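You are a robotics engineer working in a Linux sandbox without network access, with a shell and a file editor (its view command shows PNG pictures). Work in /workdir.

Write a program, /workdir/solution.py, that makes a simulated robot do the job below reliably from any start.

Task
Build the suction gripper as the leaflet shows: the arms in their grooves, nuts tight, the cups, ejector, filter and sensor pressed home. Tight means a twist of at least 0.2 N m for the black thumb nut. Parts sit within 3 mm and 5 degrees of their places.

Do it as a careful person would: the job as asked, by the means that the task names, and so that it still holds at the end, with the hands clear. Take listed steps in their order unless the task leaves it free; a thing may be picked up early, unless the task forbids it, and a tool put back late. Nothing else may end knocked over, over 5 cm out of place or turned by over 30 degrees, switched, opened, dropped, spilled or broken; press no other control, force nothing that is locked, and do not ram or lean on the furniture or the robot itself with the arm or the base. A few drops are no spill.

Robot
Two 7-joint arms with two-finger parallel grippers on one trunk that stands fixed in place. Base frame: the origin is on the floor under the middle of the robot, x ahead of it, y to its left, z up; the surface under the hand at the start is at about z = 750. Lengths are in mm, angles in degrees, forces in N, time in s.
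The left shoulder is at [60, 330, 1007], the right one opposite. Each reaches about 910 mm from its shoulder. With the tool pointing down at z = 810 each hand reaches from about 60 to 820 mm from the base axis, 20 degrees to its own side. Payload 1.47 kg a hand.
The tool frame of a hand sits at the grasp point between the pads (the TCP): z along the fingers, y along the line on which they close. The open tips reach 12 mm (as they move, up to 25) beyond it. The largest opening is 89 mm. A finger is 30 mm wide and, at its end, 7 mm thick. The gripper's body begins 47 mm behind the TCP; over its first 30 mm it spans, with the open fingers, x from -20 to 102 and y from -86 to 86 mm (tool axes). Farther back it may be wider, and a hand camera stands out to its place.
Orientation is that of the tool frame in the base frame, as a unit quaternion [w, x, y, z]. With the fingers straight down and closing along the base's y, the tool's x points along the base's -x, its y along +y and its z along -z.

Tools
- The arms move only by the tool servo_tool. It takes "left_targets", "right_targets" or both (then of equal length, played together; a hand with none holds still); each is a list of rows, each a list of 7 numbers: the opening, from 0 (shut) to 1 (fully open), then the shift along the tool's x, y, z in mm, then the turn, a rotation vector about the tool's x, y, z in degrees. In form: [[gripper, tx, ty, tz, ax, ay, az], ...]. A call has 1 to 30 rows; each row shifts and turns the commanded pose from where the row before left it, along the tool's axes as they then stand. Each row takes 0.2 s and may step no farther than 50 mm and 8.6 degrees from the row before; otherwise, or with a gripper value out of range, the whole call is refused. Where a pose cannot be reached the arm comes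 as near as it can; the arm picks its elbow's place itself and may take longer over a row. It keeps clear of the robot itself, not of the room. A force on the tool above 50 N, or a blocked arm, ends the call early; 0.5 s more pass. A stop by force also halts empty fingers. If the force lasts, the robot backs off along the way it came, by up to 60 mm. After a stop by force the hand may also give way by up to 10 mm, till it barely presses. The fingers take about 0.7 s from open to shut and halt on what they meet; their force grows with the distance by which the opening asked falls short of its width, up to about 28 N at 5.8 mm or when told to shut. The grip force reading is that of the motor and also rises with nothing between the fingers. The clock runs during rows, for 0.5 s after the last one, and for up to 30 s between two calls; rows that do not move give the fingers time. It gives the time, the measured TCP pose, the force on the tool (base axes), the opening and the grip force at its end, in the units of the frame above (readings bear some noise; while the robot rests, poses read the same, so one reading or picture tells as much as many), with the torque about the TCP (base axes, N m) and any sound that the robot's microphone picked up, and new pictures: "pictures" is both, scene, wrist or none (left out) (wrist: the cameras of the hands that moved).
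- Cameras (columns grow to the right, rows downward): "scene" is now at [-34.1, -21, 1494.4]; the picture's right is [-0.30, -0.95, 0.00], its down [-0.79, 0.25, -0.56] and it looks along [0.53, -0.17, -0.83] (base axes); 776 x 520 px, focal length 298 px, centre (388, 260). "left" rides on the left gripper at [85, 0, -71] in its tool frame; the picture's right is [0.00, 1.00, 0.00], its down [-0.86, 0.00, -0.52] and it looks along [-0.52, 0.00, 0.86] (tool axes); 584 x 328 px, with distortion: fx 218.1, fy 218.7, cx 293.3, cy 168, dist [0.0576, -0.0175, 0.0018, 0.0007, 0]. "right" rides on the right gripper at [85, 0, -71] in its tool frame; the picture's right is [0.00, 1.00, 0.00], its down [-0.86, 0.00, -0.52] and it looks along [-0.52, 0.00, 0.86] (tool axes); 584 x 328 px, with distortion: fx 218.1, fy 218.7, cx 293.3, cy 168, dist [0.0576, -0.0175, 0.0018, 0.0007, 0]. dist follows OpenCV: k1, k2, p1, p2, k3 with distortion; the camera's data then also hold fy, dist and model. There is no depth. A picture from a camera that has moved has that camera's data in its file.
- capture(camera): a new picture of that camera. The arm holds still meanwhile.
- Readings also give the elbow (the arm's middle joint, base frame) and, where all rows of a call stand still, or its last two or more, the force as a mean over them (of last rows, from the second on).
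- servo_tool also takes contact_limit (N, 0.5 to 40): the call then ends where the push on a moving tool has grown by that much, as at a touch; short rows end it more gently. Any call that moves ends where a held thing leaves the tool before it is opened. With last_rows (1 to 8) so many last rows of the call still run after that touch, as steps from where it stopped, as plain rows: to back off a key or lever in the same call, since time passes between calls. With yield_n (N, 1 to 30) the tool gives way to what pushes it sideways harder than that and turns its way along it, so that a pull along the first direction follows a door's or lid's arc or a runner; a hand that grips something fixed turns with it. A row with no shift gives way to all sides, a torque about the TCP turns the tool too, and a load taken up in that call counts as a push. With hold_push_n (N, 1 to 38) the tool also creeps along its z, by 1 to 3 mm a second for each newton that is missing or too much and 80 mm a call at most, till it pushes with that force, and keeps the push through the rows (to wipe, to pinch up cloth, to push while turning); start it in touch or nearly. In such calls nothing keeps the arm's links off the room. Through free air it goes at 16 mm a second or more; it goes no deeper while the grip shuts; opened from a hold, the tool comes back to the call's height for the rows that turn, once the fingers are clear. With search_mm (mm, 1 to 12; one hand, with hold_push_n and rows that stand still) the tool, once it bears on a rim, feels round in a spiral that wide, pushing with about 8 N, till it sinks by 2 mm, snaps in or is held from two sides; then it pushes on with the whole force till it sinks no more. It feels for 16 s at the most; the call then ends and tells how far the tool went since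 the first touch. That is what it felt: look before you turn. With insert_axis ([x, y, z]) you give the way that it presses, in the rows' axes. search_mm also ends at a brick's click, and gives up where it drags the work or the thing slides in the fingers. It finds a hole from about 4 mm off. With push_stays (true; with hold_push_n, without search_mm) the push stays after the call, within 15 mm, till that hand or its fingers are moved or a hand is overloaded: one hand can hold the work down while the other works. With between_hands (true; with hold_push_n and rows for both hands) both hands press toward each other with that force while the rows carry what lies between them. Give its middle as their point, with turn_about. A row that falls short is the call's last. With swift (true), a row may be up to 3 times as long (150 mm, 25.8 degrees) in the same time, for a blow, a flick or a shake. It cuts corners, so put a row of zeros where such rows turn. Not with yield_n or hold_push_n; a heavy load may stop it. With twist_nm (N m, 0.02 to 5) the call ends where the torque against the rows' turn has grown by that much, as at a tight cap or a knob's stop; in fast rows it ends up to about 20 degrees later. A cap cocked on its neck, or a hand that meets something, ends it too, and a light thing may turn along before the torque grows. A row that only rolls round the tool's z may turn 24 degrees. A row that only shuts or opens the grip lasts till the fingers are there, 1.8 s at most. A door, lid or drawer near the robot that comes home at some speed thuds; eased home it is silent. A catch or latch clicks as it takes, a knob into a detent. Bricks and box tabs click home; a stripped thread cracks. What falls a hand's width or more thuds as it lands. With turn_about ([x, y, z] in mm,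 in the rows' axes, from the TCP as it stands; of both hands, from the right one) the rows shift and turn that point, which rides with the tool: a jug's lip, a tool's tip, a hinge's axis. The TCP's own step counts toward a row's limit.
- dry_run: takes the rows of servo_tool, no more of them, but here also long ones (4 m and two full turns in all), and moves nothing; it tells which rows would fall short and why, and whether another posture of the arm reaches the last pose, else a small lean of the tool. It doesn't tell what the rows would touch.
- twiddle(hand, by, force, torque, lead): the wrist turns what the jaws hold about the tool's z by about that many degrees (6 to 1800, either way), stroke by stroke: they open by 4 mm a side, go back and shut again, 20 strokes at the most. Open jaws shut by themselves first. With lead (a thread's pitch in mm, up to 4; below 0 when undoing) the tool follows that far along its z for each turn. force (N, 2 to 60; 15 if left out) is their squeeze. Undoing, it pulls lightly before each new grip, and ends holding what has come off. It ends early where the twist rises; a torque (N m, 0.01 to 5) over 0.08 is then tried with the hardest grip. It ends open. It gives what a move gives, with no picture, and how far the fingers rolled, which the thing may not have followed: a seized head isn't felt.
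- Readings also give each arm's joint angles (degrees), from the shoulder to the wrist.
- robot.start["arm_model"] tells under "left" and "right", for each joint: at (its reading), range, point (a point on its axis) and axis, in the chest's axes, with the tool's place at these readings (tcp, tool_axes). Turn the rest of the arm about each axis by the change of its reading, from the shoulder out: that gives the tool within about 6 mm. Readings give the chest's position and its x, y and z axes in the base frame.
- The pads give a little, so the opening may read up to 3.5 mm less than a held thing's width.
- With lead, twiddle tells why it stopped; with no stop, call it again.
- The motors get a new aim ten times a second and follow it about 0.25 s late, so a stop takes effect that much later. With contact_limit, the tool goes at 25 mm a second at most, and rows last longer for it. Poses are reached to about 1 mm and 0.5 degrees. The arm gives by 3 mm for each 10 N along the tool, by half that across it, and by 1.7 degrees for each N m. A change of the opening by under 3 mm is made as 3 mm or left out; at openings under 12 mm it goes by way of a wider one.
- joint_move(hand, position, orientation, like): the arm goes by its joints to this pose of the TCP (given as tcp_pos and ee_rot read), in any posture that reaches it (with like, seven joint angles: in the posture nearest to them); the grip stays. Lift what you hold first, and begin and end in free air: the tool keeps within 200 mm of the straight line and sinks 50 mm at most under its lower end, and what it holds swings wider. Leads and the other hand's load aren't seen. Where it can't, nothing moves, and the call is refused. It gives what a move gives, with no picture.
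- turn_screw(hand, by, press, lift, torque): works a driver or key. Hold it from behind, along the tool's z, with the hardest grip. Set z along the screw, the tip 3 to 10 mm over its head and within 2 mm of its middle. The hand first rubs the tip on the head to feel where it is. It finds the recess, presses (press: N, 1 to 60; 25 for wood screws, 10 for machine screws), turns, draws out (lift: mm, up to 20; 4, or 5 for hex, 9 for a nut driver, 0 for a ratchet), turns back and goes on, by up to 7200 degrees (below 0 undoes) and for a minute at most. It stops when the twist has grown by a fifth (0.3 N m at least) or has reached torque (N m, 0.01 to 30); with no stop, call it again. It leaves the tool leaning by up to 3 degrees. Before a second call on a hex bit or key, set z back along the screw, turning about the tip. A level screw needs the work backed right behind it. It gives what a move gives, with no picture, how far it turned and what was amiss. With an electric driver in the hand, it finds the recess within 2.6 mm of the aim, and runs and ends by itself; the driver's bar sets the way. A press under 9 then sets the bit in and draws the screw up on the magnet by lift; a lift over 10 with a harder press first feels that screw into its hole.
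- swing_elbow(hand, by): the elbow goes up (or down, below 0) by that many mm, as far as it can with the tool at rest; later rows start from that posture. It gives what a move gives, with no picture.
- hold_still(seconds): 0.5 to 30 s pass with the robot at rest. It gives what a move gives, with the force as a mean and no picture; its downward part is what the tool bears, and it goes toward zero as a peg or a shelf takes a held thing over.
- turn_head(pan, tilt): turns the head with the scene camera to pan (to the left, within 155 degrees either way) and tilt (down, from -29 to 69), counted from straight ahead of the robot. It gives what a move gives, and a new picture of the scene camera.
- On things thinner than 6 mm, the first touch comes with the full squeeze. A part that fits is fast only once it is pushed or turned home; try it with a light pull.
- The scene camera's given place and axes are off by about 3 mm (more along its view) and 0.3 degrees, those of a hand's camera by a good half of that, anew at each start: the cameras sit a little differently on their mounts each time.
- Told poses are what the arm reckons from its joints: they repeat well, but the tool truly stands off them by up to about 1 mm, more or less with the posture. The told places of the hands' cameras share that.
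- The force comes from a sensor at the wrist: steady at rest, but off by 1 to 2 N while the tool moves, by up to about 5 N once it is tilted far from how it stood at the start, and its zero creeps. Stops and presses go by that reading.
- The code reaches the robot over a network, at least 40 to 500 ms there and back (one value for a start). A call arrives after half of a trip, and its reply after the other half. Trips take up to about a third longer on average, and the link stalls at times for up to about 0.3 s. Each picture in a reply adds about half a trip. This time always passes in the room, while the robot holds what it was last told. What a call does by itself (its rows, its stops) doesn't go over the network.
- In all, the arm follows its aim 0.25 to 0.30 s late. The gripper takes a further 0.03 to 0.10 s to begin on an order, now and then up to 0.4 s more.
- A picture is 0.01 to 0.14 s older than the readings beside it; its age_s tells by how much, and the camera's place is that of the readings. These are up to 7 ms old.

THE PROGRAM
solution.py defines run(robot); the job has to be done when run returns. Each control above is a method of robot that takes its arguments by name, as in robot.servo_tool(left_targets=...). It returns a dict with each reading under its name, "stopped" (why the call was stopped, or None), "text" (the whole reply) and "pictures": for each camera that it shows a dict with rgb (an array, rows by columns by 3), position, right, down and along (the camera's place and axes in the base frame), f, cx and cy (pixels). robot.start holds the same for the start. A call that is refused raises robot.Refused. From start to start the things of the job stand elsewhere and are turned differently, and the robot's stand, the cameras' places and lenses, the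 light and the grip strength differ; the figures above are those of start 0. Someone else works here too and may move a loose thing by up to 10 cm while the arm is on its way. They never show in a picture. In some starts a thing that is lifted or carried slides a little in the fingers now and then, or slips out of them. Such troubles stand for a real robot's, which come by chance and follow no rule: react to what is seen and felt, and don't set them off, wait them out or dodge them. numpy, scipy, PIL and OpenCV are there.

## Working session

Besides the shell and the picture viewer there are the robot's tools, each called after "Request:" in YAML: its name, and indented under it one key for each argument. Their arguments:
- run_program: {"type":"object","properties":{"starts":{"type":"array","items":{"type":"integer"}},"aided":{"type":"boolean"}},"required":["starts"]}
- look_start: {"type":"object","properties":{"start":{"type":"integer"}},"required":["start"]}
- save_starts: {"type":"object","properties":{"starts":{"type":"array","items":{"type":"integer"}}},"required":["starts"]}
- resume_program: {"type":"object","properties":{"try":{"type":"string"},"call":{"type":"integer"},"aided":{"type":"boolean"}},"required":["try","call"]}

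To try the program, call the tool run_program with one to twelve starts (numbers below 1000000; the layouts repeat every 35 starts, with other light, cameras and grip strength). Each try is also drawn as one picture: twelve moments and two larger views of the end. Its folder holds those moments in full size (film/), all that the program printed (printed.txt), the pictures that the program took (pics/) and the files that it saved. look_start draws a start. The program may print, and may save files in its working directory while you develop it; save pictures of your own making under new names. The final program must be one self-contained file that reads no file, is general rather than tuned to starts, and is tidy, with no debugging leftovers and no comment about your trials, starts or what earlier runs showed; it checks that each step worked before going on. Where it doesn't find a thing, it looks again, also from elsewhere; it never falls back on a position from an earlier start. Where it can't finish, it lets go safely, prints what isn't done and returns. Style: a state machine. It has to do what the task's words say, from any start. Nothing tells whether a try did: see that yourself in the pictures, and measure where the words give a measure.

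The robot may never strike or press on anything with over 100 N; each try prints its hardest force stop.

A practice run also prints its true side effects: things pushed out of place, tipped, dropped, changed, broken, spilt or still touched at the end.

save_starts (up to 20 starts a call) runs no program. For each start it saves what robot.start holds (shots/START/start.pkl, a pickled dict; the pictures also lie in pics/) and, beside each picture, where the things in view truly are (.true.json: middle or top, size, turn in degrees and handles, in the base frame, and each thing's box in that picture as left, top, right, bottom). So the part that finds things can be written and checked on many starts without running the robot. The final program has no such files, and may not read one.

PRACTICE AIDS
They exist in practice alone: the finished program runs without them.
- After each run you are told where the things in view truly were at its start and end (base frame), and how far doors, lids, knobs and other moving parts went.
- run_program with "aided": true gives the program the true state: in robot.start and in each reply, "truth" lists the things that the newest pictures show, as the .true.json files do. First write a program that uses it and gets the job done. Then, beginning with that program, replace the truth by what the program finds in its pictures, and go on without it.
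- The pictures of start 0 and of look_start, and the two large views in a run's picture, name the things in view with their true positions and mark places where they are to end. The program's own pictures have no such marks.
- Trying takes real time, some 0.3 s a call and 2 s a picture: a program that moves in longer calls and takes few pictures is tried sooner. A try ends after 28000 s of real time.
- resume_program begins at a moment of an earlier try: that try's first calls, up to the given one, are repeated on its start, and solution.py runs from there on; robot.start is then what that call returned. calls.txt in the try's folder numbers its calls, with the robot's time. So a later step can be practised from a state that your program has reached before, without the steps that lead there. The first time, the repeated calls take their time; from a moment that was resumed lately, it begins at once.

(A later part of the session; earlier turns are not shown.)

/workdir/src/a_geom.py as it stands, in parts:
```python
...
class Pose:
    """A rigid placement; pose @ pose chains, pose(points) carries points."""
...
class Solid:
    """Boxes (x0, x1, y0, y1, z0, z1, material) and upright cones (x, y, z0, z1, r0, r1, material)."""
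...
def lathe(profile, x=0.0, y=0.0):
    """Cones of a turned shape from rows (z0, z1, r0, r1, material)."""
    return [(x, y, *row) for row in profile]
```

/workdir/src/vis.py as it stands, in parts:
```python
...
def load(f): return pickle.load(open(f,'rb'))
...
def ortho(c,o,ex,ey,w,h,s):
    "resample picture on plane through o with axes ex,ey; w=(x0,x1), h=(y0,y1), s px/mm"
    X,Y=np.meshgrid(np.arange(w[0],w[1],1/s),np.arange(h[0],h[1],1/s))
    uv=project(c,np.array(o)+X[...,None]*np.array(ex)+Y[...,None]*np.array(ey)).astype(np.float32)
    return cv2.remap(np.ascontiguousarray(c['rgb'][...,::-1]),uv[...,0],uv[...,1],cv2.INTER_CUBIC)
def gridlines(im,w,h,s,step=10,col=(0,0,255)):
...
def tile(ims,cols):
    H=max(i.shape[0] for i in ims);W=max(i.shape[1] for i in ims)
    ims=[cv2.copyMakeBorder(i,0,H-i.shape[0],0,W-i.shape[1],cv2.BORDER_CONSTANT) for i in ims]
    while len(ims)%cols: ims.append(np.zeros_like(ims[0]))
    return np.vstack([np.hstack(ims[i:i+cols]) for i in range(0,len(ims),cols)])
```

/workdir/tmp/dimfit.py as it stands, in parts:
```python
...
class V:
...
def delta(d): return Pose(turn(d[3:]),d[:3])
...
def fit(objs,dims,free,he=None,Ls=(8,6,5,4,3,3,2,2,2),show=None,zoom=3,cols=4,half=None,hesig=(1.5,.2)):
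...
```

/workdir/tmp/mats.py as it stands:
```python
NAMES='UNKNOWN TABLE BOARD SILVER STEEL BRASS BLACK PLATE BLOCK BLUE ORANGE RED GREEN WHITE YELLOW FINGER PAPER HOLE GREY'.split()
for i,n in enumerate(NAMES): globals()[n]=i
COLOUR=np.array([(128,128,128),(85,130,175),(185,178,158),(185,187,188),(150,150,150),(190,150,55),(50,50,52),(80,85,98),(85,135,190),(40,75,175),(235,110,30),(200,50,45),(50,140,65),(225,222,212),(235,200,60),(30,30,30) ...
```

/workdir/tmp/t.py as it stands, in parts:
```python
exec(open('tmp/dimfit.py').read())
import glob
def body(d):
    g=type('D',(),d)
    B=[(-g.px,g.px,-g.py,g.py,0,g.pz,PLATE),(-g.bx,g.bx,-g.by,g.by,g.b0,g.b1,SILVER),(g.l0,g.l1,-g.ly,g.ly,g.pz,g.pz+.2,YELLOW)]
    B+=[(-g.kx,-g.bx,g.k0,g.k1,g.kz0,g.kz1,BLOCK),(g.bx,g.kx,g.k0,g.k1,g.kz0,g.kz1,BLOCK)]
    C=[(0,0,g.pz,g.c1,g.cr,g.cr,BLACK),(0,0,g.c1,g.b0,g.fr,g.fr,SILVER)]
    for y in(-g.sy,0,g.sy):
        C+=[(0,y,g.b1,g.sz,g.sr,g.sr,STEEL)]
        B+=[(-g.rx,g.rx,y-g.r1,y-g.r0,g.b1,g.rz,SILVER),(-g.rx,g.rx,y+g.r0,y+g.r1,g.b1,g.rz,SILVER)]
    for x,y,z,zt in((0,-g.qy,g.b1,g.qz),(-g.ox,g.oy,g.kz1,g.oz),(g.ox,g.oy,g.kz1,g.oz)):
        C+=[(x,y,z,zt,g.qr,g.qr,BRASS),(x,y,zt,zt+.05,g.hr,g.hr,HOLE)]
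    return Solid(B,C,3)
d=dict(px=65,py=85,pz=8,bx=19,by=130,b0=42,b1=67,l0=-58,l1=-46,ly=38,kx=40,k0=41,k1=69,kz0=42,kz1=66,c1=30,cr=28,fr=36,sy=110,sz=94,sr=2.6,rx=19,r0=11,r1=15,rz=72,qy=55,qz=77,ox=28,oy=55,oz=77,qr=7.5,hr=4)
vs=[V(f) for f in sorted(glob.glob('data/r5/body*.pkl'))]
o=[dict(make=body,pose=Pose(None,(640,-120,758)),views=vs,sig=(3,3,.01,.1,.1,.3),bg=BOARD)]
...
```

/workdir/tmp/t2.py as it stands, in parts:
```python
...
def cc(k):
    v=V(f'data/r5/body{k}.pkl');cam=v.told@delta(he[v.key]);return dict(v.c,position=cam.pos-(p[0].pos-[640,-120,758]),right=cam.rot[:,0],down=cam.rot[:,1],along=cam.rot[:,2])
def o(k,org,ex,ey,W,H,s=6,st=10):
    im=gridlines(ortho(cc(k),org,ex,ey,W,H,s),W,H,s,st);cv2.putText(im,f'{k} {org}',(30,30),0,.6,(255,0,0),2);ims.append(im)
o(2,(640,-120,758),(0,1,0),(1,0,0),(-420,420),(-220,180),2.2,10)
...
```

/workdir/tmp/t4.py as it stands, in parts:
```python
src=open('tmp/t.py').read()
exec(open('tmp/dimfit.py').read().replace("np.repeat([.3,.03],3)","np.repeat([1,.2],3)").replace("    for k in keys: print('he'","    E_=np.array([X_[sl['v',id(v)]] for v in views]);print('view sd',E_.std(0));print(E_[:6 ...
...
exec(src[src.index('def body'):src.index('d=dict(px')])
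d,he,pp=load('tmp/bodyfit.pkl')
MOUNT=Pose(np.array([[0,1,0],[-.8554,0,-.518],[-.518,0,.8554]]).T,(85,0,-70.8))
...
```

View /workdir/tmp/g.png

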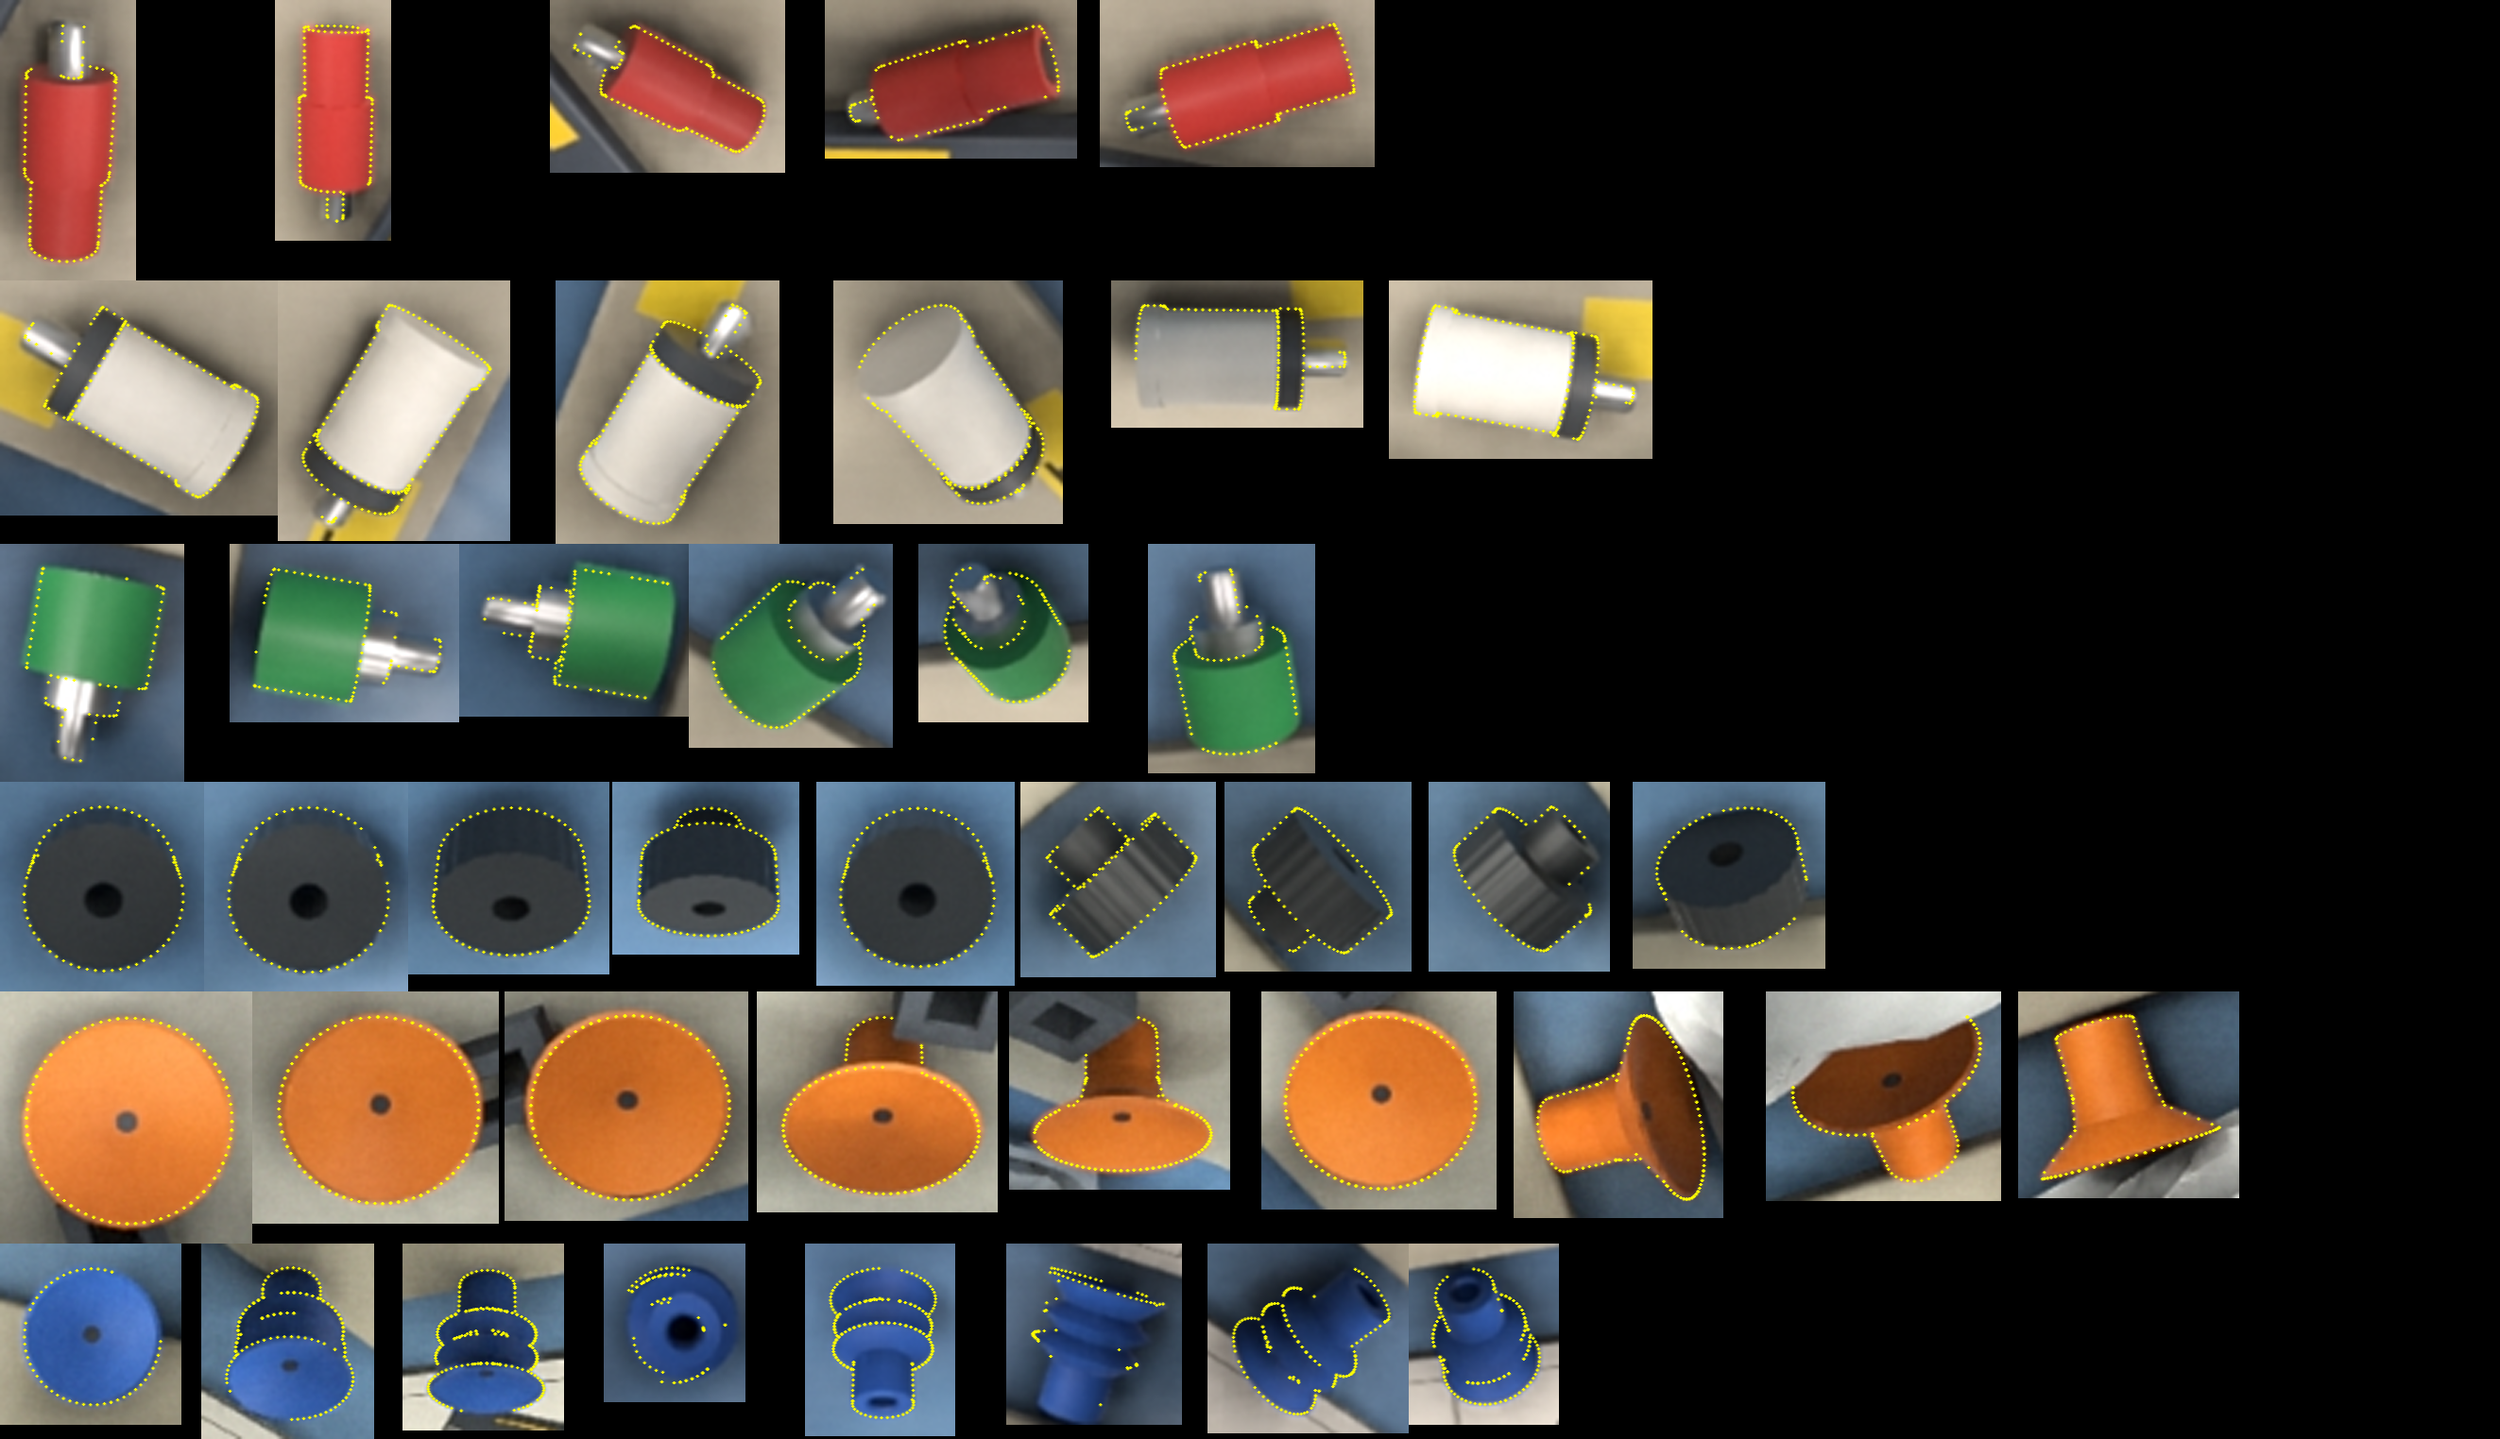

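```bash
cd /workdir
cat > tmp/t5.py <<'E'
exec(open('tmp/dimfit.py').read())
import glob
def mk(f): return lambda d: f(type('D',(),d))
def arm(L,key):
    def f(g):
        n=getattr(g,key);C=[(0,0,g.h,g.h+.05,g.hr,g.hr,HOLE)]
        for x in(-n,n): C+=lathe([(g.h,g.z1,g.r1,g.r1,BRASS),(g.z1,g.z2,g.r2,g.r2,STEEL),(g.z2,g.z3,g.r3,g.r3,STEEL)],x)
        return Solid([(-L/2,L/2,-g.w,g.w,0,g.h,SILVER if L>150 else BLACK)],C,2)
    return mk(f)
def board(g):
    B=[(g.x0,g.x1,-g.by,g.by,-8,0,BOARD),(g.lx0,g.lx1,-g.ly,g.ly,0,.1,YELLOW)];C=[]
    for y in(g.s0,g.s1,g.s2):
        B+=[(g.sx-g.sw,g.sx+g.sw,y-g.sw,y+g.sw,0,g.sh,GREY),(g.sx-g.hw,g.sx+g.hw,y-g.hw,y+g.hw,g.sh,g.sh+.05,HOLE)]
        for x in(g.p0,g.p1): C+=[(x,y,0,g.ph,g.pr,g.pr,GREY)]
    return Solid(B,C,3)
vs=[V(f) for f in sorted(glob.glob('data/r5/body*.pkl'))]
src=open('tmp/t.py').read();exec(src[src.index('def body'):src.index('d=dict(px')])
db,he,pp=load('tmp/bodyfit.pkl')
for k in 'pz b0 b1 kz0 kz1 sz rz qz oz c1'.split(): db[k]+=2.2
O=pp-[0,0,2.2]
d=dict(h=14,hr=3.2,z1=18,z2=36,z3=45,r1=8,r2=6,r3=3.5,w=10,nl=78,ns=50,x0=-190,x1=130,by=370,lx0=-182,lx1=-164,ly=75,s0=-198,s1=-260,s2=-322,sx=-90,sw=10,hw=5,sh=12,p0=15,p1=80,ph=8,pr=2.5)
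objs=[dict(make=lambda d:body(db),pose=Pose(None,O),views=vs,sig=(.1,.1,.1,.1,.1,.1),bg=BOARD),dict(make=mk(board),pose=Pose(None,O),views=vs,sig=[.01]*6,bg=TABLE)]
for L,k,y in((180,'nl',196),(124,'ns',258),(180,'nl',320)): objs.append(dict(make=arm(L,k),pose=Pose(None,O+(15,y,8)),views=[v for v in vs if v.name[-6:-4] in('y0','y2','10','11','y9','12','y1')],sig=(.3,.3,.3,.3,.3,.3),bg=BOARD))
fit(objs,d,list(d),Ls=(6,5,5,4,3,3,2,2),he=he)
ims=[]
def cc(k):
    v=V(f'data/r5/body{k}.pkl');cam=v.told@delta(he[v.key]);return dict(v.c,position=cam.pos-(O-[640,-120,758]),right=cam.rot[:,0],down=cam.rot[:,1],along=cam.rot[:,2])
def o(k,org,ex,ey,W,H,s=6,st=10):
    im=gridlines(ortho(cc(k),org,ex,ey,W,H,s),W,H,s,st);cv2.putText(im,f'{k} {org}',(30,30),0,.6,(255,0,0),2);ims.append(im)
o(5,(640,-120-150,758),(1,0,0),(0,0,-1),(100,330),(-200,20),3)
o(12,(655,76,766),(1,0,0),(0,0,-1),(-100,100),(-60,20),4.5,5)
c=load('runs/006_start11/short_arm_0_4.pkl');ims.append(cv2.resize(c['rgb'][::-1,::-1,::-1][100:230,190:400],None,fx=4,fy=4,interpolation=cv2.INTER_CUBIC))
c=load('runs/006_start0/long_arm_90_0.pkl');ims.append(cv2.resize(c['rgb'][::-1,::-1,::-1][40:300,190:400],None,fx=2.5,fy=2.5,interpolation=cv2.INTER_CUBIC))
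cv2.imwrite('tmp/g.png',tile(ims,2))
E
rm tmp/g.png; python3 tmp/t5.py
```

```text
median res 0.1637019724152312
{'h': (13.93, 0.09), 'hr': (3.54, 0.06), 'z1': (18.1, 0.12), 'z2': (35.98, 0.13), 'z3': (44.31, 0.14), 'r1': (7.38, 0.05), 'r2': (6.09, 0.03), 'r3': (3.28, 0.06), 'w': (10.04, 0.05), 'nl': (78.09, 0.05), 'ns': (50.19, 0.05), 'x0': (-188.78, 0.11), 'x1': (129.01, 0.08), 'by': (369.1, 0.11), 'lx0': (-183.21, 0.11), 'lx1': (-164.7, 0.11), 'ly': (74.7, 0.14), 's0': (-200.07, 0.09), 's1': (-262.21, 0.11), 's2': (-324.46, 0.13), 'sx': (-90.23, 0.09), 'sw': (9.7, 0.04), 'hw': (4.6, 0.06), 'sh': (11.52, 0.09), 'p0': (14.93, 0.09), 'p1': (80.0, 0.1), 'ph': (7.95, 0.11), 'pr': (2.89, 0.03)}
he ('data/r5', 'right') [ 0.07  0.43 -5.21 -0.07 -0.05 -0.09]
obj 0 [ 640.81 -120.77  757.99] [-0.  0.  1.] [-0.12 -0.21 -0.03]
obj 1 [ 640.84 -120.87  758.02] [-0.  0.  1.] [-0.04 -0.01 -0.01]
obj 2 [655.86  75.42 765.87] [-0.  0.  1.] [-0.1  -0.04  0.  ]
obj 3 [655.82 137.5  765.66] [0.   0.01 1.  ] [-0.36  0.13  0.17]
obj 4 [655.86 199.53 765.7 ] [-0. -0.  1.] [ 0.07 -0.05 -0.02]
```

View /workdir/tmp/g.png

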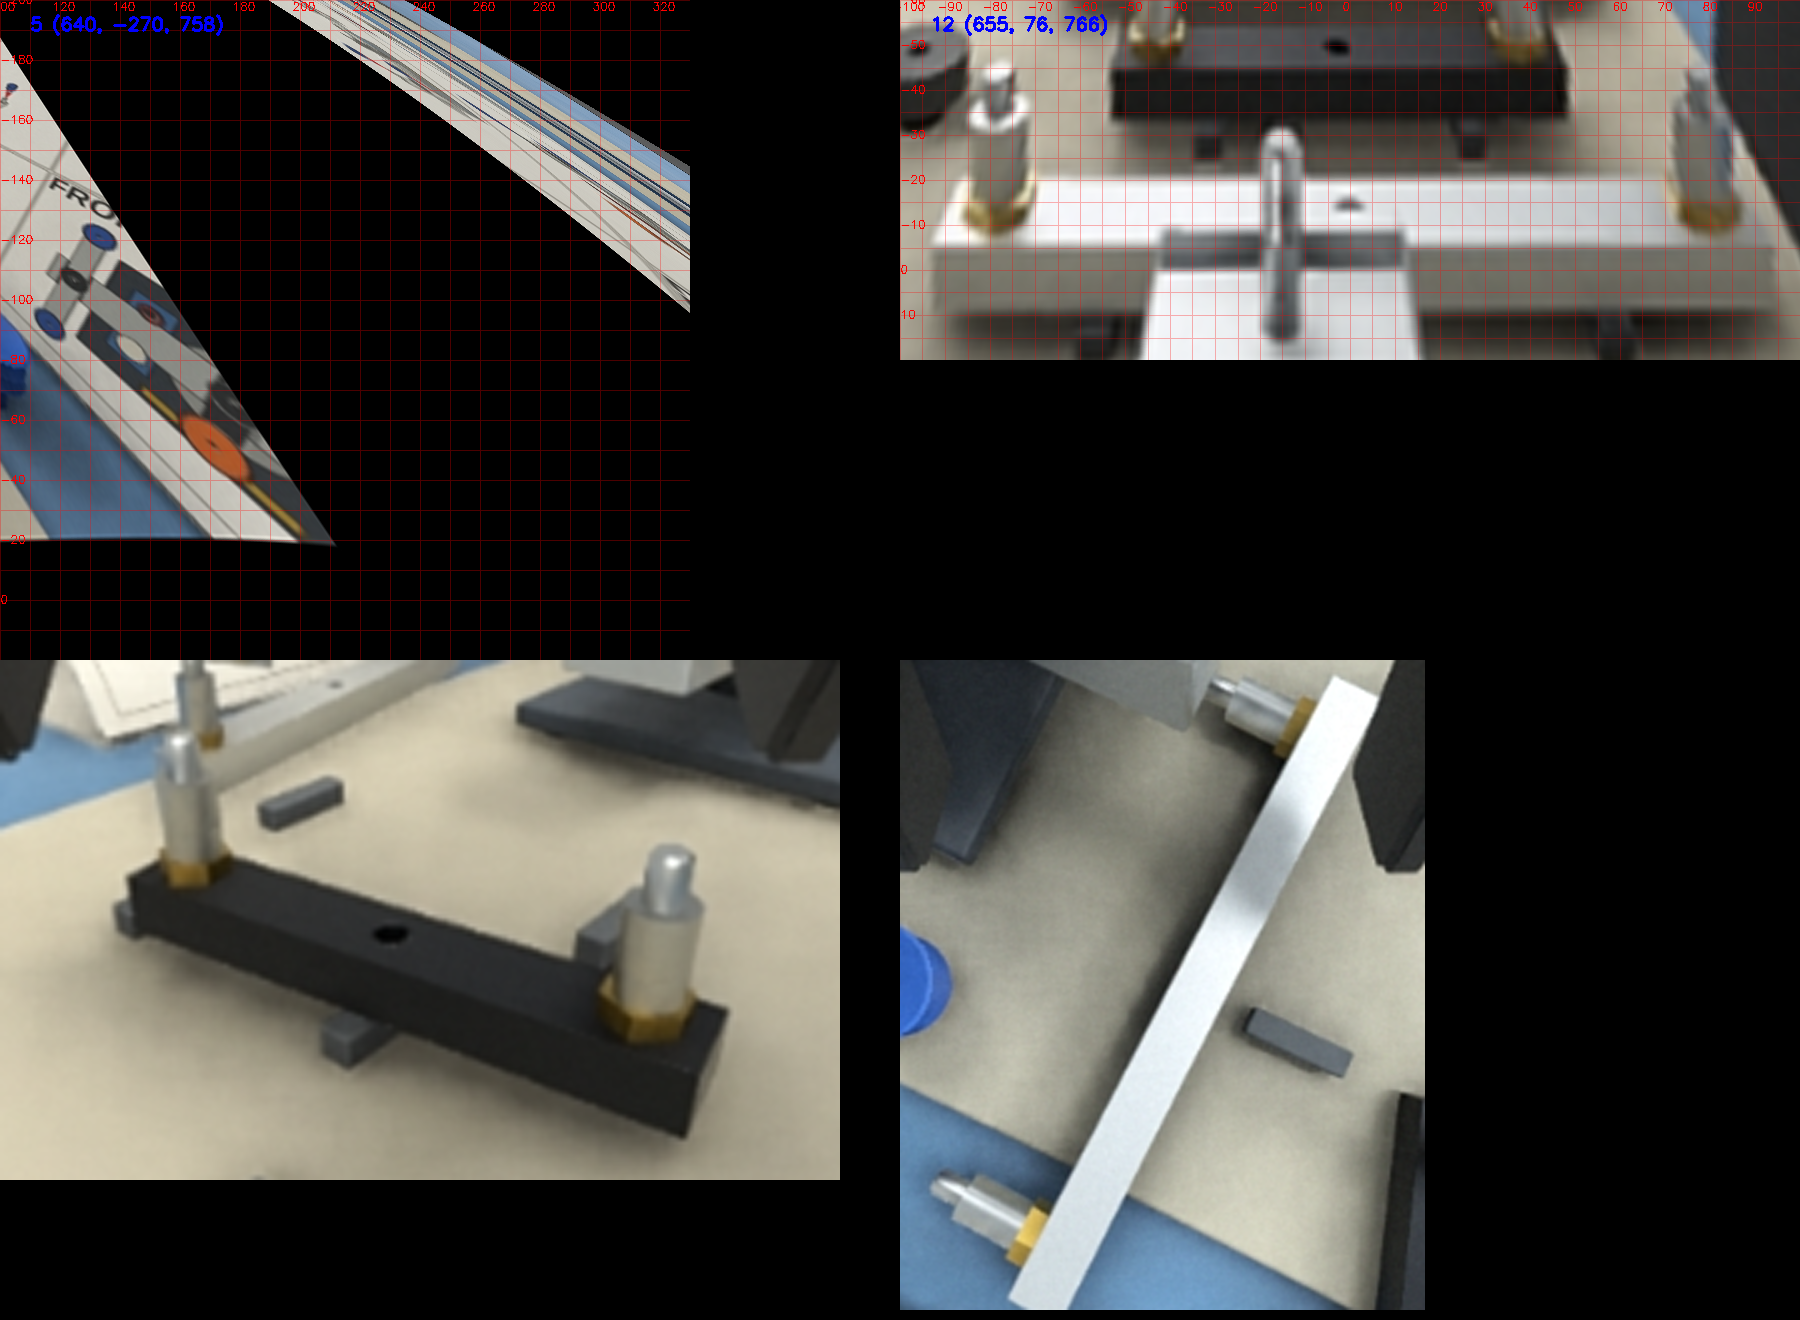

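```bash
cd /workdir; ls; ls src tmp data runs
```

```text
data
pics
runs
shots
solution.py
src
start0
tmp
data:
r5
s0
s1
s10
s11
s12
s13
s14
s15
s16
s17
s18
s19
s2
s20
s21
s22
s23
s24
s25
s26
s27
s28
s29
s3
s30
s31
s32
s33
s34
s4
s5
s6
s7
s8
s9

runs:
002_start1
004_start8
005_start8
006_start0
006_start1
006_start11
006_start23

src:
a_geom.py
exlib.py
vis.py

tmp:
bodyfit.pkl
dimfit.py
ex1.py
ex2.py
ex3.py
f_black_nut.png
f_blue_cup.png
f_green_sensor.png
f_orange_cup.png
f_red_ejector.png
f_white_filter.png
g.png
g2.png
grid.py
m0.png
m1.png
mats.py
mont.py
t.py
t2.py
t3.py
t4.py
t5.py
tab.py
truth0.pkl
```

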